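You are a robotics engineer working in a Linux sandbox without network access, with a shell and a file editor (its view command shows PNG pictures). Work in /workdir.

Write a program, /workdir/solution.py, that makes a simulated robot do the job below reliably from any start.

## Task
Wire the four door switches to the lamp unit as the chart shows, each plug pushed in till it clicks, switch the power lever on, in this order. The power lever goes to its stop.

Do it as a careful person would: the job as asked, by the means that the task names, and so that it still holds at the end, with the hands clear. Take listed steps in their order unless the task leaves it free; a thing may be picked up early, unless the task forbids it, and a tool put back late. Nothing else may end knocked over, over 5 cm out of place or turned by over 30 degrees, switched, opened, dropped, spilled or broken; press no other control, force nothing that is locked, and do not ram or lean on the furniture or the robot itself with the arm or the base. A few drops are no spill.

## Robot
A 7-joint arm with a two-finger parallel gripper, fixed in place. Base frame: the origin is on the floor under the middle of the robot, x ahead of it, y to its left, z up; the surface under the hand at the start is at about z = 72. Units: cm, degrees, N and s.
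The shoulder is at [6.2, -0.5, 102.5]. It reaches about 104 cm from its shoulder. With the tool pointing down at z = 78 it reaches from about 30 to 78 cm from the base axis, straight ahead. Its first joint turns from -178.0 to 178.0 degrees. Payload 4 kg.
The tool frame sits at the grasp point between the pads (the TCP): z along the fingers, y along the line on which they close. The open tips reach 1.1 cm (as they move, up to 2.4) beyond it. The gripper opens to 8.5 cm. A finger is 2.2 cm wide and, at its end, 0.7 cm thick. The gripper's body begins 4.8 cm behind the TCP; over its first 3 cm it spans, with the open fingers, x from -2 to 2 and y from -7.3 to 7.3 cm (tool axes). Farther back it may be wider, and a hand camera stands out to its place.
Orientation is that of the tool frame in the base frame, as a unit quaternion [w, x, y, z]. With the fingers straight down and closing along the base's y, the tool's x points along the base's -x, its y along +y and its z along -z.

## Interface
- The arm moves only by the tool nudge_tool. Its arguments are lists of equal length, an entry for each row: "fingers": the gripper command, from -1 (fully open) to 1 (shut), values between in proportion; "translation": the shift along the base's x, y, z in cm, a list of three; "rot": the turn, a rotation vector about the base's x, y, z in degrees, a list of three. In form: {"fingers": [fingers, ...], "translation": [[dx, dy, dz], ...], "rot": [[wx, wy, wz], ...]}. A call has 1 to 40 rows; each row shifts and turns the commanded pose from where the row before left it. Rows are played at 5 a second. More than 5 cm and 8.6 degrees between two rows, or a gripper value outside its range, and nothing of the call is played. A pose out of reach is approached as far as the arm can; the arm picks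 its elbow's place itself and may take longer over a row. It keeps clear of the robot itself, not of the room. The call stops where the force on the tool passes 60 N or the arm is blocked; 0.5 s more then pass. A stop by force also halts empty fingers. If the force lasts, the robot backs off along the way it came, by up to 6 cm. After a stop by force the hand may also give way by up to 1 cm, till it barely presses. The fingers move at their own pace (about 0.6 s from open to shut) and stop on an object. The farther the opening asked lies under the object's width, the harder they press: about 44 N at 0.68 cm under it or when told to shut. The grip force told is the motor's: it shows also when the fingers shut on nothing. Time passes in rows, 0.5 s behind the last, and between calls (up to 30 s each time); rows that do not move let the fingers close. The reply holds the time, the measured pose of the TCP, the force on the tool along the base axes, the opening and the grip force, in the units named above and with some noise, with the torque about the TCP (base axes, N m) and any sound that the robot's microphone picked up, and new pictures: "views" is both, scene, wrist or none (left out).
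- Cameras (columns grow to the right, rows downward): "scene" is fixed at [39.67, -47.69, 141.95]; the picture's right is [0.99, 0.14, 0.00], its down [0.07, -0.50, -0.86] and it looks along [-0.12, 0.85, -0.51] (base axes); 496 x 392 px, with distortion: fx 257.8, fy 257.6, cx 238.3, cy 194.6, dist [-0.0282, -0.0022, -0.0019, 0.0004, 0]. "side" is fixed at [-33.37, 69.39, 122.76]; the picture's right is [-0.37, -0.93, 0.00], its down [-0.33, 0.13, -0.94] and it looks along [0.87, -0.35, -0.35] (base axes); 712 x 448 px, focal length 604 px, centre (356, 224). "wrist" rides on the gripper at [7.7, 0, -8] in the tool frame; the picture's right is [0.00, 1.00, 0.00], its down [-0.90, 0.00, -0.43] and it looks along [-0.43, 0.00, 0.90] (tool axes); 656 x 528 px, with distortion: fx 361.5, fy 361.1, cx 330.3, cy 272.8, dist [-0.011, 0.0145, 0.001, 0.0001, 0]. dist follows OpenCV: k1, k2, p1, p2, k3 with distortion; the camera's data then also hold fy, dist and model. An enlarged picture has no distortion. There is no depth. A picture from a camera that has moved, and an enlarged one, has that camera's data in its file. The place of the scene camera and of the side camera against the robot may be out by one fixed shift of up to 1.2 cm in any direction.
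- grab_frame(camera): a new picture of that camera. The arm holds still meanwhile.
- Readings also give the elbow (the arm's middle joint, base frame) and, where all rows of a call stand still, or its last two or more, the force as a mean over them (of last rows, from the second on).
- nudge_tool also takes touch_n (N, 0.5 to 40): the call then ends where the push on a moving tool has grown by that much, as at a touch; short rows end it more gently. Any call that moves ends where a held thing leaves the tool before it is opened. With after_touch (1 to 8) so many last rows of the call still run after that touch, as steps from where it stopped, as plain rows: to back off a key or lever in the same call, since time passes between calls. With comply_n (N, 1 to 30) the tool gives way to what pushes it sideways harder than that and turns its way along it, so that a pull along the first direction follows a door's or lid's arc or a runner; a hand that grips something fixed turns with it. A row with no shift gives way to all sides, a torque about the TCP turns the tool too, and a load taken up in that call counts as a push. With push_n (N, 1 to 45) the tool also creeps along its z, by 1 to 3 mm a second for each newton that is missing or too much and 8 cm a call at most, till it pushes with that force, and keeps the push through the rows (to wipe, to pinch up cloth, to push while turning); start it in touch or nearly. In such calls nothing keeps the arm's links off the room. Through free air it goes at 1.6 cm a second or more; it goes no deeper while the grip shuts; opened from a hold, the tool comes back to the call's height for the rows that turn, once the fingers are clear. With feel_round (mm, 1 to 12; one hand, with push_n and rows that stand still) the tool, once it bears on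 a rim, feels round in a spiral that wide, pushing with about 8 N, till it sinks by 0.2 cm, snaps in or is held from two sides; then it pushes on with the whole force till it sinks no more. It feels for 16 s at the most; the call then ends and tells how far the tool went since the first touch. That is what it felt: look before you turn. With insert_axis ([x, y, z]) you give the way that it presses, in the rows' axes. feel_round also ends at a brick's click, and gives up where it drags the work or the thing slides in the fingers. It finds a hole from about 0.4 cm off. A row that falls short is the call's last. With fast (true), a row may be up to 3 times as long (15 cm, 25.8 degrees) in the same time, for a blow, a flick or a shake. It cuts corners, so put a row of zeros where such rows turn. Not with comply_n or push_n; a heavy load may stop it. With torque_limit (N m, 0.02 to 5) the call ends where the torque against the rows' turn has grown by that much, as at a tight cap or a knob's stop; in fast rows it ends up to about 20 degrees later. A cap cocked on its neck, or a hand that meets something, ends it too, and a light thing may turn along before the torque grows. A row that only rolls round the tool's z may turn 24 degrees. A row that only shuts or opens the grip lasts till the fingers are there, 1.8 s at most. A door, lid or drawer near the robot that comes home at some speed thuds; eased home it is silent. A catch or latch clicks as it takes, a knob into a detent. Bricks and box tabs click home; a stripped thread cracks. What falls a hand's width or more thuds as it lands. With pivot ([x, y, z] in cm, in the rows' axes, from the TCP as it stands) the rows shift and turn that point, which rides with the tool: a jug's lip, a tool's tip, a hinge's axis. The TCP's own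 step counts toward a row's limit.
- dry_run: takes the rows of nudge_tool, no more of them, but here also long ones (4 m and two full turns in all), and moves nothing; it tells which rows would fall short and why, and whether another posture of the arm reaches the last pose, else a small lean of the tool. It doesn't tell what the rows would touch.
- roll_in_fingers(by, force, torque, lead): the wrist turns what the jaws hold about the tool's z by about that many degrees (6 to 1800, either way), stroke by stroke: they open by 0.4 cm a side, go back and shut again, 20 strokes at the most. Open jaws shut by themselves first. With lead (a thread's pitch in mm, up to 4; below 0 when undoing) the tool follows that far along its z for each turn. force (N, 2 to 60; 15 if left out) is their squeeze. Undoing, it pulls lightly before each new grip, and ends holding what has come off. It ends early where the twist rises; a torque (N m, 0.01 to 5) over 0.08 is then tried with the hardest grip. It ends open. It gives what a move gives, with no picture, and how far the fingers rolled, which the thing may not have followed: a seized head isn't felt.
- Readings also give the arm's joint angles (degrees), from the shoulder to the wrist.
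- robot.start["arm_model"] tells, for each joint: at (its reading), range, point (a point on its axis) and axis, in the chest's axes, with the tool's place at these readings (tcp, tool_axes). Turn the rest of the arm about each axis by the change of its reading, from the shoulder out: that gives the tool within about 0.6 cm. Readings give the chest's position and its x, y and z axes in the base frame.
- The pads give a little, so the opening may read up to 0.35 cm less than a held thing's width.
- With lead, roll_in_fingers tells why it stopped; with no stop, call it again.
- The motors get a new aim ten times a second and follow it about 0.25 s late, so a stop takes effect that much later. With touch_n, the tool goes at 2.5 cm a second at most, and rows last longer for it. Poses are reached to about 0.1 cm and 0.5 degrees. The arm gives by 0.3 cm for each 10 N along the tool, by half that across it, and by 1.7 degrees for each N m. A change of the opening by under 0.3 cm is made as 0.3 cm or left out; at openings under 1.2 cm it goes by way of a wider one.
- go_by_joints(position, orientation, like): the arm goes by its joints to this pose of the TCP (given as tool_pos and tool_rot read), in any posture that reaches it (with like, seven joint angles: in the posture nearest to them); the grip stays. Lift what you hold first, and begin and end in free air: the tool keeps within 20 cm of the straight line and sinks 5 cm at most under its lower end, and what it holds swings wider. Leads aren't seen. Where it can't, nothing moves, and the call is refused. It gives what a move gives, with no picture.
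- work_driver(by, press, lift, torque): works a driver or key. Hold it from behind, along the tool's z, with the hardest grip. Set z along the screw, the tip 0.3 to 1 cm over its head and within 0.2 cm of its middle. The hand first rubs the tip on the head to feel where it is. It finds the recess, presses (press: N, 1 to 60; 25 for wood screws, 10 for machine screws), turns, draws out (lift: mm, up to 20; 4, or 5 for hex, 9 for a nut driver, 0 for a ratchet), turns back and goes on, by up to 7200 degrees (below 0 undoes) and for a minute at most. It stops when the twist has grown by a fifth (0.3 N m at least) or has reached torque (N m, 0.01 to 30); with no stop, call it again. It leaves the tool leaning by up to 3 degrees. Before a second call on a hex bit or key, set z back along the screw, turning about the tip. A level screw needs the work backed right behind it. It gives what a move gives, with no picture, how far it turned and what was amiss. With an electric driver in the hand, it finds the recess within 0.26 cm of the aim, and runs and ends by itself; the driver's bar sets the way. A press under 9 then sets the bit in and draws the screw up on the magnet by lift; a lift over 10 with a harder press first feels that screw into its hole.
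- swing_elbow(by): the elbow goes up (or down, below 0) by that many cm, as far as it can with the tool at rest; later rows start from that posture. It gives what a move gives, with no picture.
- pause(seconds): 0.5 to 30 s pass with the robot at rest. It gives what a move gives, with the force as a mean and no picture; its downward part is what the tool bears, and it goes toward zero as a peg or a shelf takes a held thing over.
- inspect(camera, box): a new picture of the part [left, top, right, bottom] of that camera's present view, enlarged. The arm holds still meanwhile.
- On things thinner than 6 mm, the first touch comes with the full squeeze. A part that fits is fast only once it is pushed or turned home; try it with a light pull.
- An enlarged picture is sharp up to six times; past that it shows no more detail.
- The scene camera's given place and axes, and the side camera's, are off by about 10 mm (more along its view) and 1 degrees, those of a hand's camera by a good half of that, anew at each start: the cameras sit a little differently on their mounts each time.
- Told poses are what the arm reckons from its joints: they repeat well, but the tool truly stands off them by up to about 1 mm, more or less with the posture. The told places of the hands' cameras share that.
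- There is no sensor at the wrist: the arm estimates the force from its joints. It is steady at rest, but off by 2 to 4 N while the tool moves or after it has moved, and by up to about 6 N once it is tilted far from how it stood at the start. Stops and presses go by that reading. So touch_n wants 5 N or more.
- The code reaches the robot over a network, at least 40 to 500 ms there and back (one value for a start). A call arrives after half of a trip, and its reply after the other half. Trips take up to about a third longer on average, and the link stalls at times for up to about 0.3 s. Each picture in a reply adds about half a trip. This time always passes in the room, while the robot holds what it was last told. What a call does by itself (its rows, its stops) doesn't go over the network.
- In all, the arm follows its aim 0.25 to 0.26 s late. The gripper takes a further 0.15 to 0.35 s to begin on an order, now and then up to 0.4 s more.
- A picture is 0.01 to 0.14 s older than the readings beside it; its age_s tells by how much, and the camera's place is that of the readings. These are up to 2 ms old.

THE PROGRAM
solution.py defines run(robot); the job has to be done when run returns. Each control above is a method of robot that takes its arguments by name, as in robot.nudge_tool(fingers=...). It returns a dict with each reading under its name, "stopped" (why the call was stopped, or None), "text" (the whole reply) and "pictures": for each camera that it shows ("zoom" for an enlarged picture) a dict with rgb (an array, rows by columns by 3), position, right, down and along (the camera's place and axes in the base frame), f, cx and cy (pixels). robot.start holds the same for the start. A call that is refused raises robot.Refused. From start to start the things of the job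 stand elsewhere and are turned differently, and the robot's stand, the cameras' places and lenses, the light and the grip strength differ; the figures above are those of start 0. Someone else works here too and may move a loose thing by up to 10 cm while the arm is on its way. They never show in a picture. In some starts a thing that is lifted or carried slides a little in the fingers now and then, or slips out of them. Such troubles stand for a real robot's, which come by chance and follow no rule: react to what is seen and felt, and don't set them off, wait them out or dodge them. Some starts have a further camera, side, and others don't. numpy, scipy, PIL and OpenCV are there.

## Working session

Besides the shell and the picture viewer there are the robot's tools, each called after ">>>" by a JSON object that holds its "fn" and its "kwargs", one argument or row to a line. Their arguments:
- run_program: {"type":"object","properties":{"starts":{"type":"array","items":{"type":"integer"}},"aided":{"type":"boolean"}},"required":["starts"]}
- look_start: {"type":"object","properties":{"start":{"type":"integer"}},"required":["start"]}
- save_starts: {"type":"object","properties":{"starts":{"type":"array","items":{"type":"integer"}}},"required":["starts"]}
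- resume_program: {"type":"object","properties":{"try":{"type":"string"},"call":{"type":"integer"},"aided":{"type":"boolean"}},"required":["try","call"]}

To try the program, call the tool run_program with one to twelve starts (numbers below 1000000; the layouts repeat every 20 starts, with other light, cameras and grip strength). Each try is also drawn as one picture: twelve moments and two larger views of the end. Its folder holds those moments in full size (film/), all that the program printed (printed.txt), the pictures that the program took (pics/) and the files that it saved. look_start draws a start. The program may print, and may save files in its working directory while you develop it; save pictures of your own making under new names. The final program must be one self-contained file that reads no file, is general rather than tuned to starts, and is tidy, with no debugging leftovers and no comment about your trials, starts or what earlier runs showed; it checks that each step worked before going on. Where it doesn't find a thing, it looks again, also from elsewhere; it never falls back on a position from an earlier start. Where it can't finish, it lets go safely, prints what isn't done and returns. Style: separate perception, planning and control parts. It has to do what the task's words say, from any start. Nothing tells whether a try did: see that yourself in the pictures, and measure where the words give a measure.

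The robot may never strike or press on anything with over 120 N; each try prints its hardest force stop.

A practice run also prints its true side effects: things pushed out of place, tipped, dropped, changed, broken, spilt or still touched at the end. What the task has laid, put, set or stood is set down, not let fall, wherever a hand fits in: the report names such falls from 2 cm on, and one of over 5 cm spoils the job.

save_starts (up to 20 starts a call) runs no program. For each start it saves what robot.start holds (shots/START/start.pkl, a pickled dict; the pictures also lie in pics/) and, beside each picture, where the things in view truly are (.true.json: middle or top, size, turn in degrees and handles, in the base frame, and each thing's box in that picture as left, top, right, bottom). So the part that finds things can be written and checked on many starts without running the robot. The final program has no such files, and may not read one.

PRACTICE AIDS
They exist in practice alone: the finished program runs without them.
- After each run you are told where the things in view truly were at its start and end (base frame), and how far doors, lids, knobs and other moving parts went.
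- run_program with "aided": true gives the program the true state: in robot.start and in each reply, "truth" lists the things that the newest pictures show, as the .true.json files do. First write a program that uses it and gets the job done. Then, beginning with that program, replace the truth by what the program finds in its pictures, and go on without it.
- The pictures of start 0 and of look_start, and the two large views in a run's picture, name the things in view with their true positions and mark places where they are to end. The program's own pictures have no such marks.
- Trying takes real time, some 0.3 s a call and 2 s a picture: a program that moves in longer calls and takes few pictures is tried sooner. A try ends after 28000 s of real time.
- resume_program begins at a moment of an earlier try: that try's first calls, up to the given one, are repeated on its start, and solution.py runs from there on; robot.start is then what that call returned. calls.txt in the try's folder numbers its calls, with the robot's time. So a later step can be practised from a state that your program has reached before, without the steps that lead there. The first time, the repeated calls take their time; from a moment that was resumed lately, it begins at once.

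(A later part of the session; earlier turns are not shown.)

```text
truly, at the start (base frame, cm): green test lead middle [60.1, 26.0, 72.2]; green plug middle [65.3, 34.0, 72.6], turned -13.0 degrees; green plug middle [69.7, 33.0, 72.6], turned -13.0 degrees; red test lead middle [12.9, 43.4, 72.2]; red plug middle [8.4, 54.5, 72.6], turned 11.0 degrees; red plug middle [12.9, 55.4, 72.6], turned 11.0 degrees; white test lead middle [30.7, 33.0, 72.2]; white plug middle [37.3, 23.1, 72.6], turned -157.0 degrees; white plug middle [33.1, 21.3, 72.6], turned -157.0 degrees; yellow test lead middle [20.3, 65.4, 72.2]; yellow plug middle [29.9, 72.8, 72.6], turned -71.0 degrees; yellow plug middle [31.4, 68.5, 72.6], turned -71.0 degrees; power lever middle [43.5, 37.4, 81.1], turned to -22.0 degrees (shut -22.0, open 22.0); round mirror knob middle [5.3, 59.7, 72.8], turned -45.0 degrees
truly, at the end (base frame, cm): green test lead middle [60.1, 26.0, 72.2]; green plug middle [65.3, 34.0, 72.6], turned -13.0 degrees; green plug middle [69.7, 33.0, 72.6], turned -13.0 degrees; red test lead middle [12.9, 43.4, 72.2]; red plug middle [8.4, 54.5, 72.6], turned 11.0 degrees; red plug middle [12.9, 55.4, 72.6], turned 11.0 degrees; white test lead middle [30.7, 33.0, 72.2]; white plug middle [37.3, 23.1, 72.6], turned -157.0 degrees; white plug middle [33.1, 21.3, 72.6], turned -157.0 degrees; yellow test lead middle [20.3, 65.4, 72.2]; yellow plug middle [29.9, 72.8, 72.6], turned -71.0 degrees; yellow plug middle [31.4, 68.5, 72.6], turned -71.0 degrees; power lever middle [43.5, 37.4, 81.1], turned to -22.0 degrees (shut -22.0, open 22.0); scrap tray middle [60.8, 17.0, 74.0], turned -45.0 degrees; wiring chart middle [66.8, 59.9, 85.3], turned -38.0 degrees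; brass thumb nut middle [76.2, 4.4, 76.5], turned -45.0 degrees
truly, parts that move: power lever turns from -22 (shut) to 22 (open) degrees: -22 at the start, -22 to -22 on the way, -22 at the end
4] M [-0.05, -0.2, -0.09] w 8.51 0.1 q [ -11   34  -76  105 -145  -70  -30] [] 
11 go t 41.8 pos [  2.91 -15.78  24.55] F [-1.1 -0.6 -0.2] M [0.01, -0.21, -0.1] w 8.51 0.2 q [ -11   34  -76  105 -145  -70  -31] [] 
12 go t 43.4 pos [12.88  0.27 24.51] F [-0.6  0.8  0.2] M [-0.09, 0.07, -0.02] w 8.51 0.1 q [   2   51  -65   69 -136  -86  -15] [] 
12 go t 44.2 pos [12.89  0.26 24.52] F [-0.2  0.6 -1.3] M [-0.02, 0.09, 0.02] w 8.51 0.0 q [   2   51  -65   69 -136  -85  -15] [] 
    white [  5.  -14.5   0.6] -112.0 90 [72.0, 73.3]
    white [  3.3 -18.7   0.6] -112.0 90 [72.0, 73.3]
13 go t 45.0 pos [12.9   0.31 21.99] F [-1.1  0.2  0.3] M [-0.1, 0.08, -0.07] w 8.51 0.1 q [   2   52  -64   72 -135  -82  -16] [] 
13 go t 48.6 pos [  4.63 -14.38  20.09] F [-0.4  1.  -0.3] M [-0.26, 0.0, -0.18] w 2.99 0.0 q [  18   26  -38  105 -152  -62 -135] [] 
13 go t 49.8 pos [  4.62 -14.4   12.76] F [-1.3  0.2 -0.5] M [-0.29, -0.09, 0.19] w 2.99 0.1 q [  20   34  -34  110 -144  -52 -143] [] 
    red [-37.6 -12.7   0.6] 56.0 90 [72.0, 73.3]
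    red [-35.1  -8.9   0.6] 56.0 90 [72.0, 73.3]
14 go t 51.2 pos [  4.66 -14.42  22.06] F [-0.1 -0.9  0.2] M [0.09, -0.18, -0.26] w 2.99 0.0 q [  16   25  -39  103 -153  -65 -133] [] 
14 go t 56.1 pos [-37.57 -13.    20.01] F [-0.1  0.4 -1.2] M [0.25, 0.17, 0.03] w 2.99 0.0 q [  49   54  -75   87 -123  -70  -27] [] 
14 go t 57.3 pos [-37.57 -12.99  12.76] F [-0.   1.1 -0.2] M [-0.15, 0.13, -0.02] w 2.99 0.0 q [  50   59  -70   92 -117  -63  -32] [] 
    yellow [-35.4  15.4   0.6] -26.0 90 [72.0, 73.3]
    yellow [-31.3  13.4   0.6] -26.0 90 [72.0, 73.3]
15 go t 58.6 pos [-37.5  -13.    22.16] F [-0.6  1.1 -0.3] M [-0.5, 0.01, -0.1] w 2.99 0.1 q [  49   53  -76   85 -125  -73  -26] [] 
15 go t 61.5 pos [-35.92  14.61  20.05] F [ 0.2 -0.5 -1.1] M [0.19, -0.44, -0.04] w 2.99 0.0 q [  73   68  -45   28 -116  -84  -73] [] 
15 go t 62.7 pos [-35.84  14.67  12.8 ] F [ 0.2 -1.1 -0.4] M [0.1, -0.05, -0.01] w 2.99 0.0 q [  71   71  -44   36 -114  -77  -80] [] 
    green [17.1 13.   0.6] 32.0 90 [72.0, 73.3]
    green [20.9 15.4  0.6] 32.0 90 [72.0, 73.3]
16 go t 64.1 pos [-35.91  14.59  22.09] F [ 0.3 -0.3  1.2] M [0.13, 0.19, -0.23] w 2.99 0.0 q [  74   67  -45   25 -115  -86  -71] [] 
16 go t 68.4 pos [16.98 12.58 20.21] F [ 1.   0.8 -0.1] M [0.08, 0.13, -0.12] w 2.99 0.1 q [   8   66  -70   45 -126  -85   27] [] 
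16 go t 69.5 pos [17.01 12.64 12.9 ] F [ 0.1  0.5 -0.7] M [0.08, -0.13, -0.17] w 2.99 0.0 q [   6   71  -68   52 -123  -77   25] []

start 27: the program ran to its end; ended at 68 s after 34 calls; force stops 0; side effects: none; picture: runs/007_start27/film.png
truly, at the start (base frame, cm): green test lead middle [65.3, 34.9, 72.2]; green plug middle [73.8, 43.2, 72.6], turned -57.0 degrees; green plug middle [76.3, 39.4, 72.6], turned -57.0 degrees; red test lead middle [38.0, 50.6, 72.2]; red plug middle [26.0, 50.5, 72.6], turned 80.0 degrees; red plug middle [26.9, 55.0, 72.6], turned 80.0 degrees; white test lead middle [41.9, 42.1, 72.2]; white plug middle [53.8, 42.3, 72.6], turned -100.0 degrees; white plug middle [53.0, 37.7, 72.6], turned -100.0 degrees; yellow test lead middle [32.9, 72.1, 72.2]; yellow plug middle [43.0, 79.0, 72.6], turned -74.0 degrees; yellow plug middle [44.2, 74.5, 72.6], turned -74.0 degrees; power lever middle [57.7, 44.5, 81.1], turned to -22.0 degrees (shut -22.0, open 22.0)
truly, at the end (base frame, cm): green test lead middle [65.3, 34.9, 72.2]; green plug middle [73.8, 43.2, 72.6], turned -57.0 degrees; green plug middle [76.3, 39.4, 72.6], turned -57.0 degrees; red test lead middle [38.0, 50.6, 72.2]; red plug middle [26.0, 50.5, 72.6], turned 80.0 degrees; red plug middle [26.9, 55.0, 72.6], turned 80.0 degrees; white test lead middle [41.9, 42.1, 72.2]; white plug middle [53.8, 42.3, 72.6], turned -100.0 degrees; white plug middle [53.0, 37.7, 72.6], turned -100.0 degrees; yellow test lead middle [32.9, 72.1, 72.2]; yellow plug middle [43.0, 79.0, 72.6], turned -74.0 degrees; yellow plug middle [44.2, 74.5, 72.6], turned -74.0 degrees; power lever middle [57.7, 44.5, 81.1], turned to -22.0 degrees (shut -22.0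, open 22.0); scrap tray middle [75.0, 24.0, 74.0], turned -45.0 degrees; wiring chart middle [73.6, 75.9, 85.3], turned -47.0 degrees; brass thumb nut middle [90.3, 11.5, 76.5], turned -45.0 degrees
truly, parts that move: power lever turns from -22 (shut) to 22 (open) degrees: -22 at the start, -22 to -22 on the way, -22 at the end
 M [-0.28, -0.03, -0.01] w 8.51 0.1 q [  36   58  -79   67 -124  -93  -56] [] 
11 go t 46.7 pos [  3.08 -15.74  24.48] F [-1.4  1.7 -0.4] M [-0.35, 0.16, 0.13] w 8.51 0.1 q [   2   60  -86   74 -121  -94  -31] [] 
11 go t 47.7 pos [  3.04 -15.74  24.5 ] F [-2.7  0.8  0.9] M [-0.29, -0.09, 0.16] w 8.51 0.1 q [   2   59  -86   74 -121  -94  -31] [] 
12 go t 49.3 pos [13.01 -3.85 22.76] F [-3.9  0.1  1.4] M [-0.38, -0.28, -0.14] w 8.51 0.1 q [   5   66  -82   52 -112  -89  -12] [] 
12 go t 50.4 pos [13.04 -3.85 22.81] F [-2.1 -0.   2.3] M [-0.29, -0.1, -0.13] w 8.51 0.0 q [   5   66  -83   52 -111  -89  -12] [] 
    white [-1.8 -4.2  0.6] -55.0 90 [72.0, 73.3]
    white [ 0.8 -8.1  0.6] -55.0 90 [72.0, 73.3]
13 go t 51.4 pos [13.02 -3.85 22.02] F [-1.6  0.4  2.2] M [-0.23, 0.06, -0.11] w 8.51 0.0 q [   4   67  -82   53 -111  -88  -13] [] 
13 go t 53.5 pos [-2.02 -4.44 20.03] F [-0.4 -0.4  1.5] M [-0.01, 0.07, 0.08] w 2.94 0.0 q [  22   60  -65   60 -118  -86  -85] [] 
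13 go t 54.7 pos [-2.11 -4.36 12.8 ] F [-0.8 -0.   2. ] M [-0.11, 0.08, 0.03] w 2.94 0.1 q [  21   65  -64   65 -114  -79  -89] [] 
    red [-27.3 -18.1   0.6] 125.0 90 [72.0, 73.3]
    red [-29.8 -14.3   0.6] 125.0 90 [72.0, 73.3]
14 go t 56.2 pos [-2.14 -4.44 21.97] F [-1.7 -1.  -0.1] M [-0.1, -0.11, 0.03] w 2.94 0.1 q [  23   59  -66   58 -118  -88  -83] [] 
14 go t 60.1 pos [-16.72 -12.4   20.78] F [ 0.2 -0.6  1.2] M [0.11, -0.09, 0.03] w 2.94 0.1 q [  55   48   -5   55 -175  -87 -175] ['out of reach, approached as far as the arm can: row 14 (row 14: joint 5, 7 at its end (1 is at the shoulder); short by 0.6 cm and 3.0 degrees)'] 
14 go t 61.0 pos [-17.28 -12.77  20.09] F [-0.4  0.6  1.1] M [0.01, -0.04, 0.15] w 2.94 0.0 q [  55   48   -5   56 -175  -85 -175] ['out of reach, approached as far as the arm can: row 1 (row 1: joint 5, 7 at its end (1 is at the shoulder); short by 2.6 cm and 1.0 degrees)'] 
    yellow [-35.4  14.1   0.6] -29.0 90 [72.0, 73.3]
    yellow [-31.4  11.7   0.6] -29.0 90 [72.0, 73.3]
    green [11.7 10.5  0.6] -12.0 90 [72.0, 73.3]
    green [16.1  9.6  0.6] -12.0 90 [72.0, 73.3]
15 go t 62.0 pos [-17.29 -12.78  22.01] F [ 0.2 -0.8  2. ] M [0.16, -0.1, 0.2] w 2.94 0.1 q [  55   48   -6   54 -175  -88 -175] [] 
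15 go t 66.6 pos [11.43  9.79 19.92] F [-3.   0.4  0.9] M [-0.3, 0.03, -0.18] w 2.94 0.2 q [  21   63  -42   40 -137  -61  -15] [] 
15 go t 67.8 pos [11.47  9.81 12.65] F [-1.8 -1.2  2.2] M [-0.01, 0.1, -0.1] w 2.94 0.0 q [  20   66  -40   47 -134  -52  -20] []

start 28: the program ran to its end; ended at 78 s after 37 calls; force stops 0; side effects: none; picture: runs/007_start28/film.png
truly, at the start (base frame, cm): green test lead middle [55.8, -15.4, 72.2]; green plug middle [67.5, -13.0, 72.6], turned -90.0 degrees; green plug middle [67.5, -17.6, 72.6], turned -90.0 degrees; red test lead middle [54.1, 15.4, 72.2]; red plug middle [45.6, 23.8, 72.6], turned 34.0 degrees; red plug middle [49.4, 26.4, 72.6], turned 34.0 degrees; white test lead middle [54.9, 8.8, 72.4]; white plug middle [51.5, -2.8, 72.6], turned 148.0 degrees; white plug middle [47.6, -0.4, 72.6], turned 148.0 degrees; yellow test lead middle [58.1, 37.2, 72.2]; yellow plug middle [69.8, 39.2, 72.6], turned -91.0 degrees; yellow plug middle [69.7, 34.6, 72.6], turned -92.0 degrees; power lever middle [62.2, 0.7, 81.1], turned to -22.0 degrees (shut -22.0, open 22.0)
truly, at the end (base frame, cm): green test lead middle [55.8, -15.4, 72.2]; green plug middle [67.5, -13.0, 72.6], turned -90.0 degrees; green plug middle [67.5, -17.6, 72.6], turned -90.0 degrees; red test lead middle [54.1, 15.4, 72.2]; red plug middle [45.6, 23.8, 72.6], turned 34.0 degrees; red plug middle [49.4, 26.4, 72.6], turned 34.0 degrees; white test lead middle [54.9, 8.8, 72.4]; white plug middle [51.5, -2.8, 72.6], turned 148.0 degrees; white plug middle [47.6, -0.4, 72.6], turned 148.0 degrees; yellow test lead middle [58.1, 37.2, 72.2]; yellow plug middle [69.8, 39.2, 72.6], turned -91.0 degrees; yellow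 plug middle [69.7, 34.6, 72.6], turned -92.0 degrees; power lever middle [62.2, 0.7, 81.1], turned to -22.0 degrees (shut -22.0, open 22.0); scrap tray middle [60.0, -26.0, 74.0], turned -90.0 degrees; wiring chart middle [89.6, 2.2, 85.3], turned -89.0 degrees; brass thumb nut middle [62.0, -45.7, 76.5], turned -90.0 degrees
truly, parts that move: power lever turns from -22 (shut) to 22 (open) degrees: -22 at the start, -22 to -22 on the way, -22 at the end
, 0.19, -0.01] w 8.51 0.0 q [ -36   52  -59   61 -137  -87  -12] [] 
12 go t 52.5 pos [12.98  0.28 24.47] F [ 0.6  0.9 -2.7] M [0.08, 0.2, -0.06] w 8.51 0.1 q [ -36   52  -60   61 -137  -87  -12] [] 
    white [  2.8 -10.7   0.6] -122.0 90 [72.0, 73.3]
    white [  0.4 -14.6   0.6] -122.0 90 [72.0, 73.3]
13 go t 53.8 pos [13.02  0.31 21.96] F [-1.3  1.4 -2.2] M [-0.06, 0.17, -0.06] w 8.51 0.1 q [ -37   54  -59   64 -136  -84  -13] [] 
13 go t 57.8 pos [  2.63 -10.44  20.09] F [ 0.   0.3 -2.1] M [0.07, 0.02, -0.01] w 3.01 0.1 q [ -17   35  -30   89 -154  -70 -143] [] 
13 go t 59.0 pos [  2.63 -10.46  12.72] F [-1.2  1.2 -2.1] M [-0.06, 0.16, 0.06] w 3.01 0.1 q [ -15   40  -27   94 -151  -60 -147] [] 
    red [-23.8 -16.6   0.6] 124.0 90 [72.0, 73.3]
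    red [-26.4 -12.8   0.6] 124.0 90 [72.0, 73.3]
14 go t 60.6 pos [  2.6  -10.46  22.1 ] F [-0.3  1.5 -2.8] M [-0.08, 0.14, -0.13] w 3.01 0.0 q [ -17   33  -31   87 -155  -72 -142] [] 
14 go t 62.7 pos [ -6.58 -12.48  21.43] F [-1.4  0.8  0.9] M [-0.07, -0.04, -0.01] w 3.01 0.0 q [   5   31   -7   87 -175  -72 -175] ['out of reach, approached as far as the arm can: row 6 (row 6: joint 5, 7 at its end (1 is at the shoulder); short by 1.2 cm and 5.0 degrees)'] 
14 go t 63.7 pos [ -6.93 -12.55  21.2 ] F [-0.7  0.6  0.7] M [0.02, -0.06, 0.07] w 3.01 0.0 q [   5   32   -7   87 -175  -72 -175] ['out of reach, approached as far as the arm can: row 1 (row 1: joint 5, 7 at its end (1 is at the shoulder); short by 3.5 cm and 0.0 degrees)'] 
    yellow [-39.2   7.6   0.6] -1.0 90 [72.0, 73.3]
    yellow [-34.6   7.5   0.6] -2.0 90 [72.0, 73.3]
15 go t 64.9 pos [ -6.89 -12.57  21.97] F [-1.3 -0.4 -0.3] M [-0.03, -0.13, -0.02] w 3.01 0.0 q [   5   31   -7   86 -175  -73 -175] [] 
15 go t 70.0 pos [-39.28   7.17  19.88] F [-0.5 -1.2 -0.7] M [-0.2, -0.22, 0.02] w 3.01 0.0 q [  28   64  -36   31 -137  -80  -47] [] 
15 go t 71.2 pos [-39.29   7.18  12.58] F [ 0.9 -0.1 -0.5] M [0.08, 0.0, -0.03] w 3.01 0.0 q [  26   67  -35   40 -135  -71  -52] [] 
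    green [13.   5.3  0.6] 0.0 90 [72.0, 73.3]
    green [17.6  5.3  0.6] 0.0 90 [72.0, 73.3]
16 go t 72.8 pos [-39.28   7.08  21.88] F [ 0.5 -1.2 -0.9] M [0.03, -0.14, 0.02] w 3.01 0.1 q [  28   63  -37   28 -136  -83  -46] [] 
16 go t 76.4 pos [12.93  5.07 19.88] F [-0.7  0.9 -3.3] M [-0.12, 0.05, -0.03] w 3.01 0.1 q [ -34   50  -46   68 -144  -65  -10] [] 
16 go t 77.7 pos [12.93  5.12 12.7 ] F [0.6 1.3 0.2] M [0.09, 0.23, 0.0] w 3.01 0.1 q [ -34   54  -43   74 -140  -56  -14] []

start 29: the program ran to its end; ended at 74 s after 37 calls; force stops 0; side effects: none; picture: runs/007_start29/film.png
truly, at the start (base frame, cm): green test lead middle [59.3, -11.4, 72.2]; green plug middle [71.4, -12.3, 72.6], turned -114.0 degrees; green plug middle [69.6, -16.5, 72.6], turned -114.0 degrees; red test lead middle [49.3, 14.7, 72.2]; red plug middle [47.5, 26.5, 72.6], turned -2.0 degrees; red plug middle [52.1, 26.4, 72.6], turned -2.0 degrees; white test lead middle [55.6, 12.0, 72.2]; white plug middle [58.8, 0.6, 72.6], turned -175.0 degrees; white plug middle [54.3, 0.2, 72.6], turned -175.0 degrees; yellow test lead middle [55.3, 33.1, 72.2]; yellow plug middle [65.1, 39.3, 72.6], turned -62.0 degrees; yellow plug middle [67.3, 35.3, 72.6], turned -62.0 degrees; power lever middle [62.2, 0.7, 81.1], turned to -22.0 degrees (shut -22.0, open 22.0)
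truly, at the end (base frame, cm): green test lead middle [59.3, -11.4, 72.2]; green plug middle [71.4, -12.3, 72.6], turned -114.0 degrees; green plug middle [69.6, -16.5, 72.6], turned -114.0 degrees; red test lead middle [49.3, 14.7, 72.2]; red plug middle [47.5, 26.5, 72.6], turned -2.0 degrees; red plug middle [52.1, 26.4, 72.6], turned -2.0 degrees; white test lead middle [55.6, 12.0, 72.2]; white plug middle [58.8, 0.6, 72.6], turned -175.0 degrees; white plug middle [54.3, 0.2, 72.6], turned -175.0 degrees; yellow test lead middle [55.3, 33.1, 72.2]; yellow plug middle [65.1, 39.3, 72.6], turned -62.0 degrees; yellow plug middle [67.3, 35.3, 72.6], turned -62.0 degrees; power lever middle [62.2, 0.7, 81.1], turned to -22.0 degrees (shut -22.0, open 22.0); scrap tray middle [60.0, -26.0, 74.0], turned -90.0 degrees; wiring chart middle [92.2, 9.0, 85.3], turned -98.0 degrees; brass thumb nut middle [62.0, -45.7, 76.5], turned -90.0 degrees
truly, parts that move: power lever turns from -22 (shut) to 22 (open) degrees: -22 at the start, -22 to -22 on the way, -22 at the end
9  24.54] F [-1.2  0.3 -0.6] M [-0.09, 0.23, -0.04] w 8.53 0.1 q [ -49   35  -70   99 -145  -71  -30] [] 
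11 go t 46.4 pos [  3.   -15.78  24.54] F [-1.   0.4  0. ] M [-0.07, 0.22, -0.03] w 8.53 0.1 q [ -49   35  -70   99 -145  -71  -30] [] 
12 go t 48.1 pos [12.99  0.22 24.45] F [-0.2 -0.5 -1.5] M [-0.09, 0.03, 0.1] w 8.53 0.1 q [ -37   52  -60   61 -137  -87  -12] [] 
12 go t 49.0 pos [12.99  0.21 24.49] F [-0.1  0.  -1.3] M [-0.07, 0.11, 0.12] w 8.53 0.1 q [ -37   52  -60   62 -137  -86  -13] [] 
    white [-0.6 -3.4  0.6] -85.0 90 [72.0, 73.3]
    white [-0.2 -7.9  0.6] -85.0 90 [72.0, 73.3]
13 go t 50.0 pos [12.99  0.21 21.94] F [ 1.1 -0.8  0.7] M [0.25, 0.11, 0.06] w 8.53 0.0 q [ -37   53  -59   64 -136  -83  -14] [] 
13 go t 52.9 pos [-0.83 -3.38 19.98] F [-1.1  0.1 -0.6] M [-0.25, 0.15, 0.13] w 2.99 0.0 q [ -13   41  -36   80 -144  -71 -116] [] 
13 go t 54.0 pos [-0.9  -3.36 12.72] F [ 0.7 -0.4 -1.5] M [0.03, -0.04, 0.06] w 2.99 0.1 q [ -13   46  -35   86 -140  -62 -120] [] 
    red [-26.5 -14.7   0.6] 88.0 90 [72.0, 73.3]
    red [-26.4 -10.1   0.6] 88.0 90 [72.0, 73.3]
14 go t 55.3 pos [-0.87 -3.45 22.01] F [-0.2  0.9 -1.5] M [-0.17, 0.28, 0.1] w 2.99 0.1 q [ -14   40  -38   79 -145  -73 -114] [] 
14 go t 60.4 pos [-26.17 -14.65  20.03] F [ 1.4  1.8 -1.1] M [0.3, 0.36, 0.03] w 2.99 0.1 q [ -14   56  -82   93 -126  -72   14] [] 
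14 go t 61.6 pos [-26.15 -14.65  12.69] F [-0.4 -0.1 -1.7] M [0.18, 0.21, 0.03] w 2.99 0.1 q [ -13   62  -77   98 -119  -65   10] [] 
    yellow [-39.3   2.9   0.6] 28.0 90 [72.0, 73.3]
    yellow [-35.3   5.1   0.6] 28.0 90 [72.0, 73.3]
15 go t 63.1 pos [-26.13 -14.64  22.03] F [ 0.9  0.8 -2.3] M [0.22, 0.29, -0.03] w 2.99 0.0 q [ -14   55  -84   91 -128  -75   15] [] 
15 go t 66.2 pos [-39.1    2.8   20.07] F [-0.1 -0.7 -0.6] M [-0.1, -0.01, -0.01] w 2.99 0.0 q [  18   64  -60   42 -125  -82  -26] [] 
15 go t 68.0 pos [-39.09   2.81  12.74] F [-0.4 -0.5 -1.1] M [0.15, 0.09, -0.05] w 2.99 0.0 q [  16   68  -58   50 -122  -74  -30] [] 
    green [12.3  9.2  0.6] -24.0 90 [72.0, 73.3]
    green [16.5  7.4  0.6] -24.0 90 [72.0, 73.3]
16 go t 69.4 pos [-39.18   2.74  22.06] F [-1.1 -0.4  0. ] M [-0.16, 0.19, 0.02] w 2.99 0.0 q [  19   63  -60   40 -125  -84  -25] [] 
16 go t 72.7 pos [12.3   8.95 20.05] F [-0.1  0.4 -1.6] M [0.04, 0.26, 0.04] w 2.99 0.2 q [ -30   57  -54   58 -131  -75  -39] [] 
16 go t 73.9 pos [12.21  8.97 12.76] F [ 0.3 -1.1 -0.8] M [-0.06, 0.11, 0.14] w 2.99 0.1 q [ -31   61  -53   64 -126  -67  -44] []

start 30: the program crashed; ended at 0 s after 1 calls; force stops 0; side effects: none; picture: runs/007_start30/film.png
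truly, at the start (base frame, cm): green test lead middle [54.0, 24.7, 72.2]; green plug middle [59.3, 34.9, 72.6], turned -31.0 degrees; green plug middle [63.3, 32.5, 72.6], turned -31.0 degrees; red test lead middle [23.3, 33.9, 72.2]; red plug middle [14.2, 41.7, 72.6], turned 39.0 degrees; red plug middle [17.8, 44.5, 72.6], turned 39.0 degrees; white test lead middle [33.1, 22.4, 72.2]; white plug middle [44.9, 23.7, 72.6], turned -95.0 degrees; white plug middle [44.5, 19.1, 72.6], turned -95.0 degrees; yellow test lead middle [22.9, 65.8, 72.2]; yellow plug middle [24.5, 77.2, 72.6], turned -11.0 degrees; yellow plug middle [29.0, 76.3, 72.6], turned -11.0 degrees; power lever middle [43.5, 37.4, 81.1], turned to -22.0 degrees (shut -22.0, open 22.0)
truly, at the end (base frame, cm): green test lead middle [54.0, 24.7, 72.2]; green plug middle [59.3, 34.9, 72.6], turned -31.0 degrees; green plug middle [63.3, 32.5, 72.6], turned -31.0 degrees; red test lead middle [23.3, 33.9, 72.2]; red plug middle [14.2, 41.7, 72.6], turned 39.0 degrees; red plug middle [17.8, 44.5, 72.6], turned 39.0 degrees; white test lead middle [33.1, 22.4, 72.2]; white plug middle [44.9, 23.7, 72.6], turned -95.0 degrees; white plug middle [44.5, 19.1, 72.6], turned -95.0 degrees; yellow test lead middle [22.9, 65.8, 72.2]; yellow plug middle [24.5, 77.2, 72.6], turned -11.0 degrees; yellow plug middle [29.0, 76.3, 72.6], turned -11.0 degrees; power lever middle [43.5, 37.4, 81.1], turned to -22.0 degrees (shut -22.0, open 22.0)
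truly, parts that move: power lever turns from -22 (shut) to 22 (open) degrees: -22 at the start, -22 to -22 on the way, -22 at the end
Traceback (most recent call last):
  File "solution.py", line 88, in run
    a=begin(robot)
  File "solution.py", line 85, in begin
    a.rep(robot.go_by_joints(position=a.W(-10,-12,36).tolist(),orientation=q.tolist(),like=[a.yaw-25,35,-55,80,-150,-80,-20]),'joints'); a.sync()
          ~~~~~~~~~~~~~~~~~~^^^^^^^^^^^^^^^^^^^^^^^^^^^^^^^^^^^^^^^^^^^^^^^^^^^^^^^^^^^^^^^^^^^^^^^^^^^^^^^^^^^^^^^^^^^^^^^^^
Refused: it found no way there; nothing moved

start 33: the program ran to its end; ended at 65 s after 34 calls; force stops 0; side effects: none; picture: runs/007_start33/film.png
truly, at the start (base frame, cm): green test lead middle [69.1, -12.4, 72.2]; green plug middle [81.3, -11.8, 72.6], turned -106.0 degrees; green plug middle [80.0, -16.2, 72.6], turned -106.0 degrees; red test lead middle [57.2, 19.5, 72.3]; red plug middle [53.9, 31.0, 72.6], turned 5.0 degrees; red plug middle [58.5, 31.4, 72.6], turned 5.0 degrees; white test lead middle [57.1, 4.8, 72.2]; white plug middle [56.8, -7.1, 72.6], turned 167.0 degrees; white plug middle [52.3, -6.1, 72.6], turned 167.0 degrees; yellow test lead middle [75.1, 39.2, 72.2]; yellow plug middle [87.2, 40.5, 72.6], turned -103.0 degrees; yellow plug middle [86.2, 36.0, 72.6], turned -103.0 degrees; power lever middle [67.2, 0.7, 81.1], turned to -22.0 degrees (shut -22.0, open 22.0)
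truly, at the end (base frame, cm): green test lead middle [69.1, -12.4, 72.2]; green plug middle [81.3, -11.8, 72.6], turned -106.0 degrees; green plug middle [80.0, -16.2, 72.6], turned -106.0 degrees; red test lead middle [57.2, 19.5, 72.3]; red plug middle [53.9, 31.0, 72.6], turned 5.0 degrees; red plug middle [58.5, 31.4, 72.6], turned 5.0 degrees; white test lead middle [57.1, 4.8, 72.2]; white plug middle [56.8, -7.1, 72.6], turned 167.0 degrees; white plug middle [52.3, -6.1, 72.6], turned 167.0 degrees; yellow test lead middle [75.1, 39.2, 72.2]; yellow plug middle [87.2, 40.5, 72.6], turned -103.0 degrees; yellow plug middle [86.2, 36.0, 72.6], turned -103.0 degrees; power lever middle [67.2, 0.7, 81.1], turned to -22.0 degrees (shut -22.0, open 22.0); scrap tray middle [65.0, -26.0, 74.0], turned -90.0 degrees; wiring chart middle [101.3, 13.4, 85.3], turned -94.0 degrees; leaflet middle [96.9, -45.5, 85.3], turned -90.0 degrees
truly, parts that move: power lever turns from -22 (shut) to 22 (open) degrees: -22 at the start, -22 to -22 on the way, -22 at the end
 -0.1, 0.03] w 8.53 0.0 q [  -2   46  -62   77 -140  -80  -59] [] 
11 go t 44.0 pos [  3.08 -15.76  24.59] F [-0.2 -1.1  1.5] M [0.09, -0.16, 0.03] w 8.53 0.1 q [ -44   42  -71   90 -140  -77  -31] [] 
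11 go t 44.9 pos [  3.03 -15.76  24.57] F [-0.1 -1.1  1.6] M [0.06, -0.19, 0.0] w 8.53 0.1 q [ -43   42  -70   90 -140  -77  -32] [] 
12 go t 46.7 pos [13.07  0.2  24.47] F [0.2 0.2 1.6] M [0.06, 0.01, -0.07] w 8.53 0.0 q [ -30   59  -61   45 -132  -94   -8] [] 
12 go t 47.6 pos [13.04  0.18 24.51] F [ 0.7 -0.7  1.6] M [0.15, -0.03, -0.01] w 8.53 0.0 q [ -30   58  -61   46 -132  -94   -9] [] 
    white [  7.1 -10.4   0.6] -103.0 90 [72.0, 73.3]
    white [  6.1 -14.9   0.6] -103.0 90 [72.0, 73.3]
13 go t 48.7 pos [12.97  0.2  21.97] F [-0.2 -0.4  2.1] M [-0.08, 0.09, 0.09] w 8.53 0.1 q [ -31   60  -60   49 -132  -90  -10] [] 
13 go t 51.9 pos [  6.78 -10.32  20.03] F [-1.2  0.3  0.6] M [-0.08, 0.17, 0.04] w 2.96 0.0 q [ -24   41  -40   81 -144  -73 -126] [] 
13 go t 53.1 pos [  6.75 -10.3   12.77] F [-1.  -2.1  2.4] M [-0.06, -0.12, 0.05] w 2.96 0.0 q [ -22   46  -37   87 -140  -64 -130] [] 
    red [-31.  -13.3   0.6] 95.0 90 [72.0, 73.3]
    red [-31.4  -8.7   0.6] 95.0 90 [72.0, 73.3]
14 go t 54.6 pos [  6.84 -10.31  22.11] F [ 0.8 -0.3  1.5] M [-0.01, 0.04, 0.1] w 2.96 0.0 q [ -24   40  -41   80 -145  -75 -124] [] 
14 go t 57.2 pos [ -7.16 -11.31  21.3 ] F [ 0.3 -0.5 -1. ] M [-0.04, -0.05, 0.09] w 2.96 0.1 q [   6   39   -5   72 -176  -79 -175] ['out of reach, approached as far as the arm can: row 9 (row 9: joint 5, 7 at its end (1 is at the shoulder); short by 1.8 cm and 8.0 degrees)'] 
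14 go t 58.1 pos [ -7.57 -11.37  21.04] F [ 0.1  0.6 -1.1] M [-0.11, 0.21, 0.06] w 2.96 0.1 q [   6   40   -6   72 -175  -79 -175] ['out of reach, approached as far as the arm can: row 1 (row 1: joint 5, 7 at its end (1 is at the shoulder); short by 3.1 cm and 0.0 degrees)'] 
    yellow [-40.5  20.    0.6] -13.0 90 [72.0, 73.3]
    yellow [-36.   19.    0.6] -13.0 90 [72.0, 73.3]
    green [11.8 14.1  0.6] -16.0 90 [72.0, 73.3]
    green [16.2 12.8  0.6] -16.0 90 [72.0, 73.3]
15 go t 59.0 pos [ -7.58 -11.45  22.06] F [-0.7 -1.3  0.3] M [-0.16, -0.08, 0.09] w 2.96 0.0 q [   6   39   -6   72 -175  -80 -175] [] 
15 go t 63.6 pos [11.63 13.67 19.91] F [-1.  -1.8  0.4] M [-0.12, -0.18, -0.04] w 2.96 0.0 q [ -16   64  -38   32 -141  -76  -19] [] 
15 go t 64.7 pos [11.63 13.72 12.65] F [-0.9 -0.7  1.5] M [-0.07, -0.1, 0.06] w 2.96 0.0 q [ -18   67  -38   40 -139  -66  -23] []

start 39: the program ran to its end; ended at 77 s after 37 calls; force stops 0; side effects: none; picture: runs/007_start39/film.png
truly, at the start (base frame, cm): green test lead middle [45.6, 30.1, 72.2]; green plug middle [54.5, 38.0, 72.6], turned -59.0 degrees; green plug middle [56.9, 34.1, 72.6], turned -59.0 degrees; red test lead middle [25.3, 40.2, 72.3]; red plug middle [13.9, 43.8, 72.6], turned 61.0 degrees; red plug middle [16.1, 47.8, 72.6], turned 60.0 degrees; white test lead middle [34.1, 35.8, 72.3]; white plug middle [40.8, 25.9, 72.7], turned -157.0 degrees; white plug middle [36.4, 24.1, 72.6], turned -158.0 degrees; yellow test lead middle [12.8, 65.2, 72.2]; yellow plug middle [19.0, 75.4, 72.6], turned -42.0 degrees; yellow plug middle [22.4, 72.3, 72.6], turned -42.0 degrees; power lever middle [40.0, 40.9, 81.1], turned to -22.0 degrees (shut -22.0, open 22.0)
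truly, at the end (base frame, cm): green test lead middle [45.6, 30.1, 72.2]; green plug middle [54.5, 38.0, 72.6], turned -59.0 degrees; green plug middle [56.9, 34.1, 72.6], turned -59.0 degrees; red test lead middle [25.3, 40.2, 72.3]; red plug middle [13.9, 43.8, 72.6], turned 61.0 degrees; red plug middle [16.1, 47.8, 72.6], turned 60.0 degrees; white test lead middle [34.1, 35.8, 72.3]; white plug middle [40.8, 25.9, 72.7], turned -157.0 degrees; white plug middle [36.4, 24.1, 72.6], turned -158.0 degrees; yellow test lead middle [12.8, 65.2, 72.2]; yellow plug middle [19.0, 75.4, 72.6], turned -42.0 degrees; yellow plug middle [22.4, 72.3, 72.6], turned -42.0 degrees; power lever middle [40.0, 40.9, 81.1], turned to -22.0 degrees (shut -22.0, open 22.0); scrap tray middle [57.3, 20.5, 74.0], turned -45.0 degrees; wiring chart middle [53.2, 67.1, 85.3], turned -42.0 degrees; brass thumb nut middle [72.6, 8.0, 76.5], turned -45.0 degrees
truly, parts that move: power lever turns from -22 (shut) to 22 (open) degrees: -22 at the start, -22 to -22 on the way, -22 at the end
 -0.2] M [-0.1, -0.03, 0.02] w 8.52 0.0 q [   6   50  -65   71 -136  -84  -21] [] 
12 go t 51.2 pos [13.13  0.28 24.48] F [-0.   0.3  0.1] M [-0.12, 0.0, -0.06] w 8.52 0.0 q [   6   50  -65   72 -136  -84  -21] [] 
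    white [ 10.5 -10.    0.7] -112.0 91 [72.0, 73.4]
    white [  8.6 -14.4   0.6] -113.0 90 [72.0, 73.3]
13 go t 52.3 pos [13.05  0.28 21.98] F [ 0.2  0.5 -1.1] M [-0.06, -0.04, 0.12] w 8.52 0.0 q [   6   51  -64   74 -135  -81  -22] [] 
13 go t 56.0 pos [10.37 -9.96 20.02] F [0.4 1.1 0. ] M [-0.05, 0.04, 0.13] w 2.97 0.0 q [  19   32  -36   96 -151  -66 -133] [] 
13 go t 57.2 pos [10.28 -9.9  12.72] F [0.7 1.6 0.9] M [-0.09, 0.2, 0.18] w 2.97 0.1 q [  22   38  -32  101 -146  -56 -139] [] 
    red [-21.2 -16.4   0.6] 106.0 90 [72.0, 73.3]
    red [-22.5 -12.    0.6] 105.0 90 [72.0, 73.3]
14 go t 58.8 pos [10.3  -9.99 22.08] F [-0.6  0.6 -2.4] M [-0.07, -0.1, 0.15] w 2.97 0.0 q [  19   30  -37   94 -152  -69 -132] [] 
14 go t 61.1 pos [ -0.95 -12.24  21.3 ] F [ 1.7  0.6 -2.7] M [-0.11, 0.16, -0.14] w 2.97 0.0 q [  48   28   -7   93 -175  -69 -175] ['out of reach, approached as far as the arm can: row 7 (row 7: joint 5, 7 at its end (1 is at the shoulder); short by 0.8 cm and 4.0 degrees)'] 
14 go t 62.0 pos [ -1.22 -12.3   21.14] F [ 2.1  0.1 -1.9] M [0.09, -0.06, -0.03] w 2.97 0.1 q [  48   28   -8   94 -175  -69 -175] ['out of reach, approached as far as the arm can: row 1 (row 1: joint 5, 7 at its end (1 is at the shoulder); short by 3.4 cm and 0.0 degrees)'] 
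    yellow [-40.    9.5   0.6] 3.0 90 [72.0, 73.3]
    yellow [-35.4   9.8   0.6] 3.0 90 [72.0, 73.3]
15 go t 63.1 pos [ -1.19 -12.35  22.  ] F [ 0.8  0.6 -2.9] M [-0.09, -0.05, -0.01] w 2.97 0.2 q [  48   27   -8   93 -175  -70 -175] [] 
15 go t 68.0 pos [-39.95   8.87  19.79] F [0.9 1.6 0.4] M [-0.12, -0.03, 0.02] w 2.97 0.1 q [  76   63  -37   36 -132  -75  -52] [] 
15 go t 69.2 pos [-39.93   8.99  12.73] F [1.4 0.7 2.1] M [-0.08, 0.33, 0.11] w 2.97 0.2 q [  75   66  -35   43 -130  -66  -57] [] 
    green [11.6  8.2  0.6] -14.0 90 [72.0, 73.3]
    green [16.1  7.1  0.6] -14.0 90 [72.0, 73.3]
16 go t 70.6 pos [-39.98   8.88  21.91] F [-1.1  0.4 -1.5] M [0.07, -0.18, 0.01] w 2.97 0.0 q [  77   62  -38   33 -132  -77  -50] [] 
16 go t 74.8 pos [11.26  7.91 20.04] F [-2.  2. -1.] M [-0.36, -0.23, -0.08] w 2.97 0.0 q [  18   47  -43   72 -143  -64  -32] [] 
16 go t 76.6 pos [11.39  7.88 12.64] F [-0.1 -0.1 -1.1] M [-0.21, -0.17, 0.12] w 2.97 0.0 q [  18   52  -40   77 -139  -55  -36] []
```

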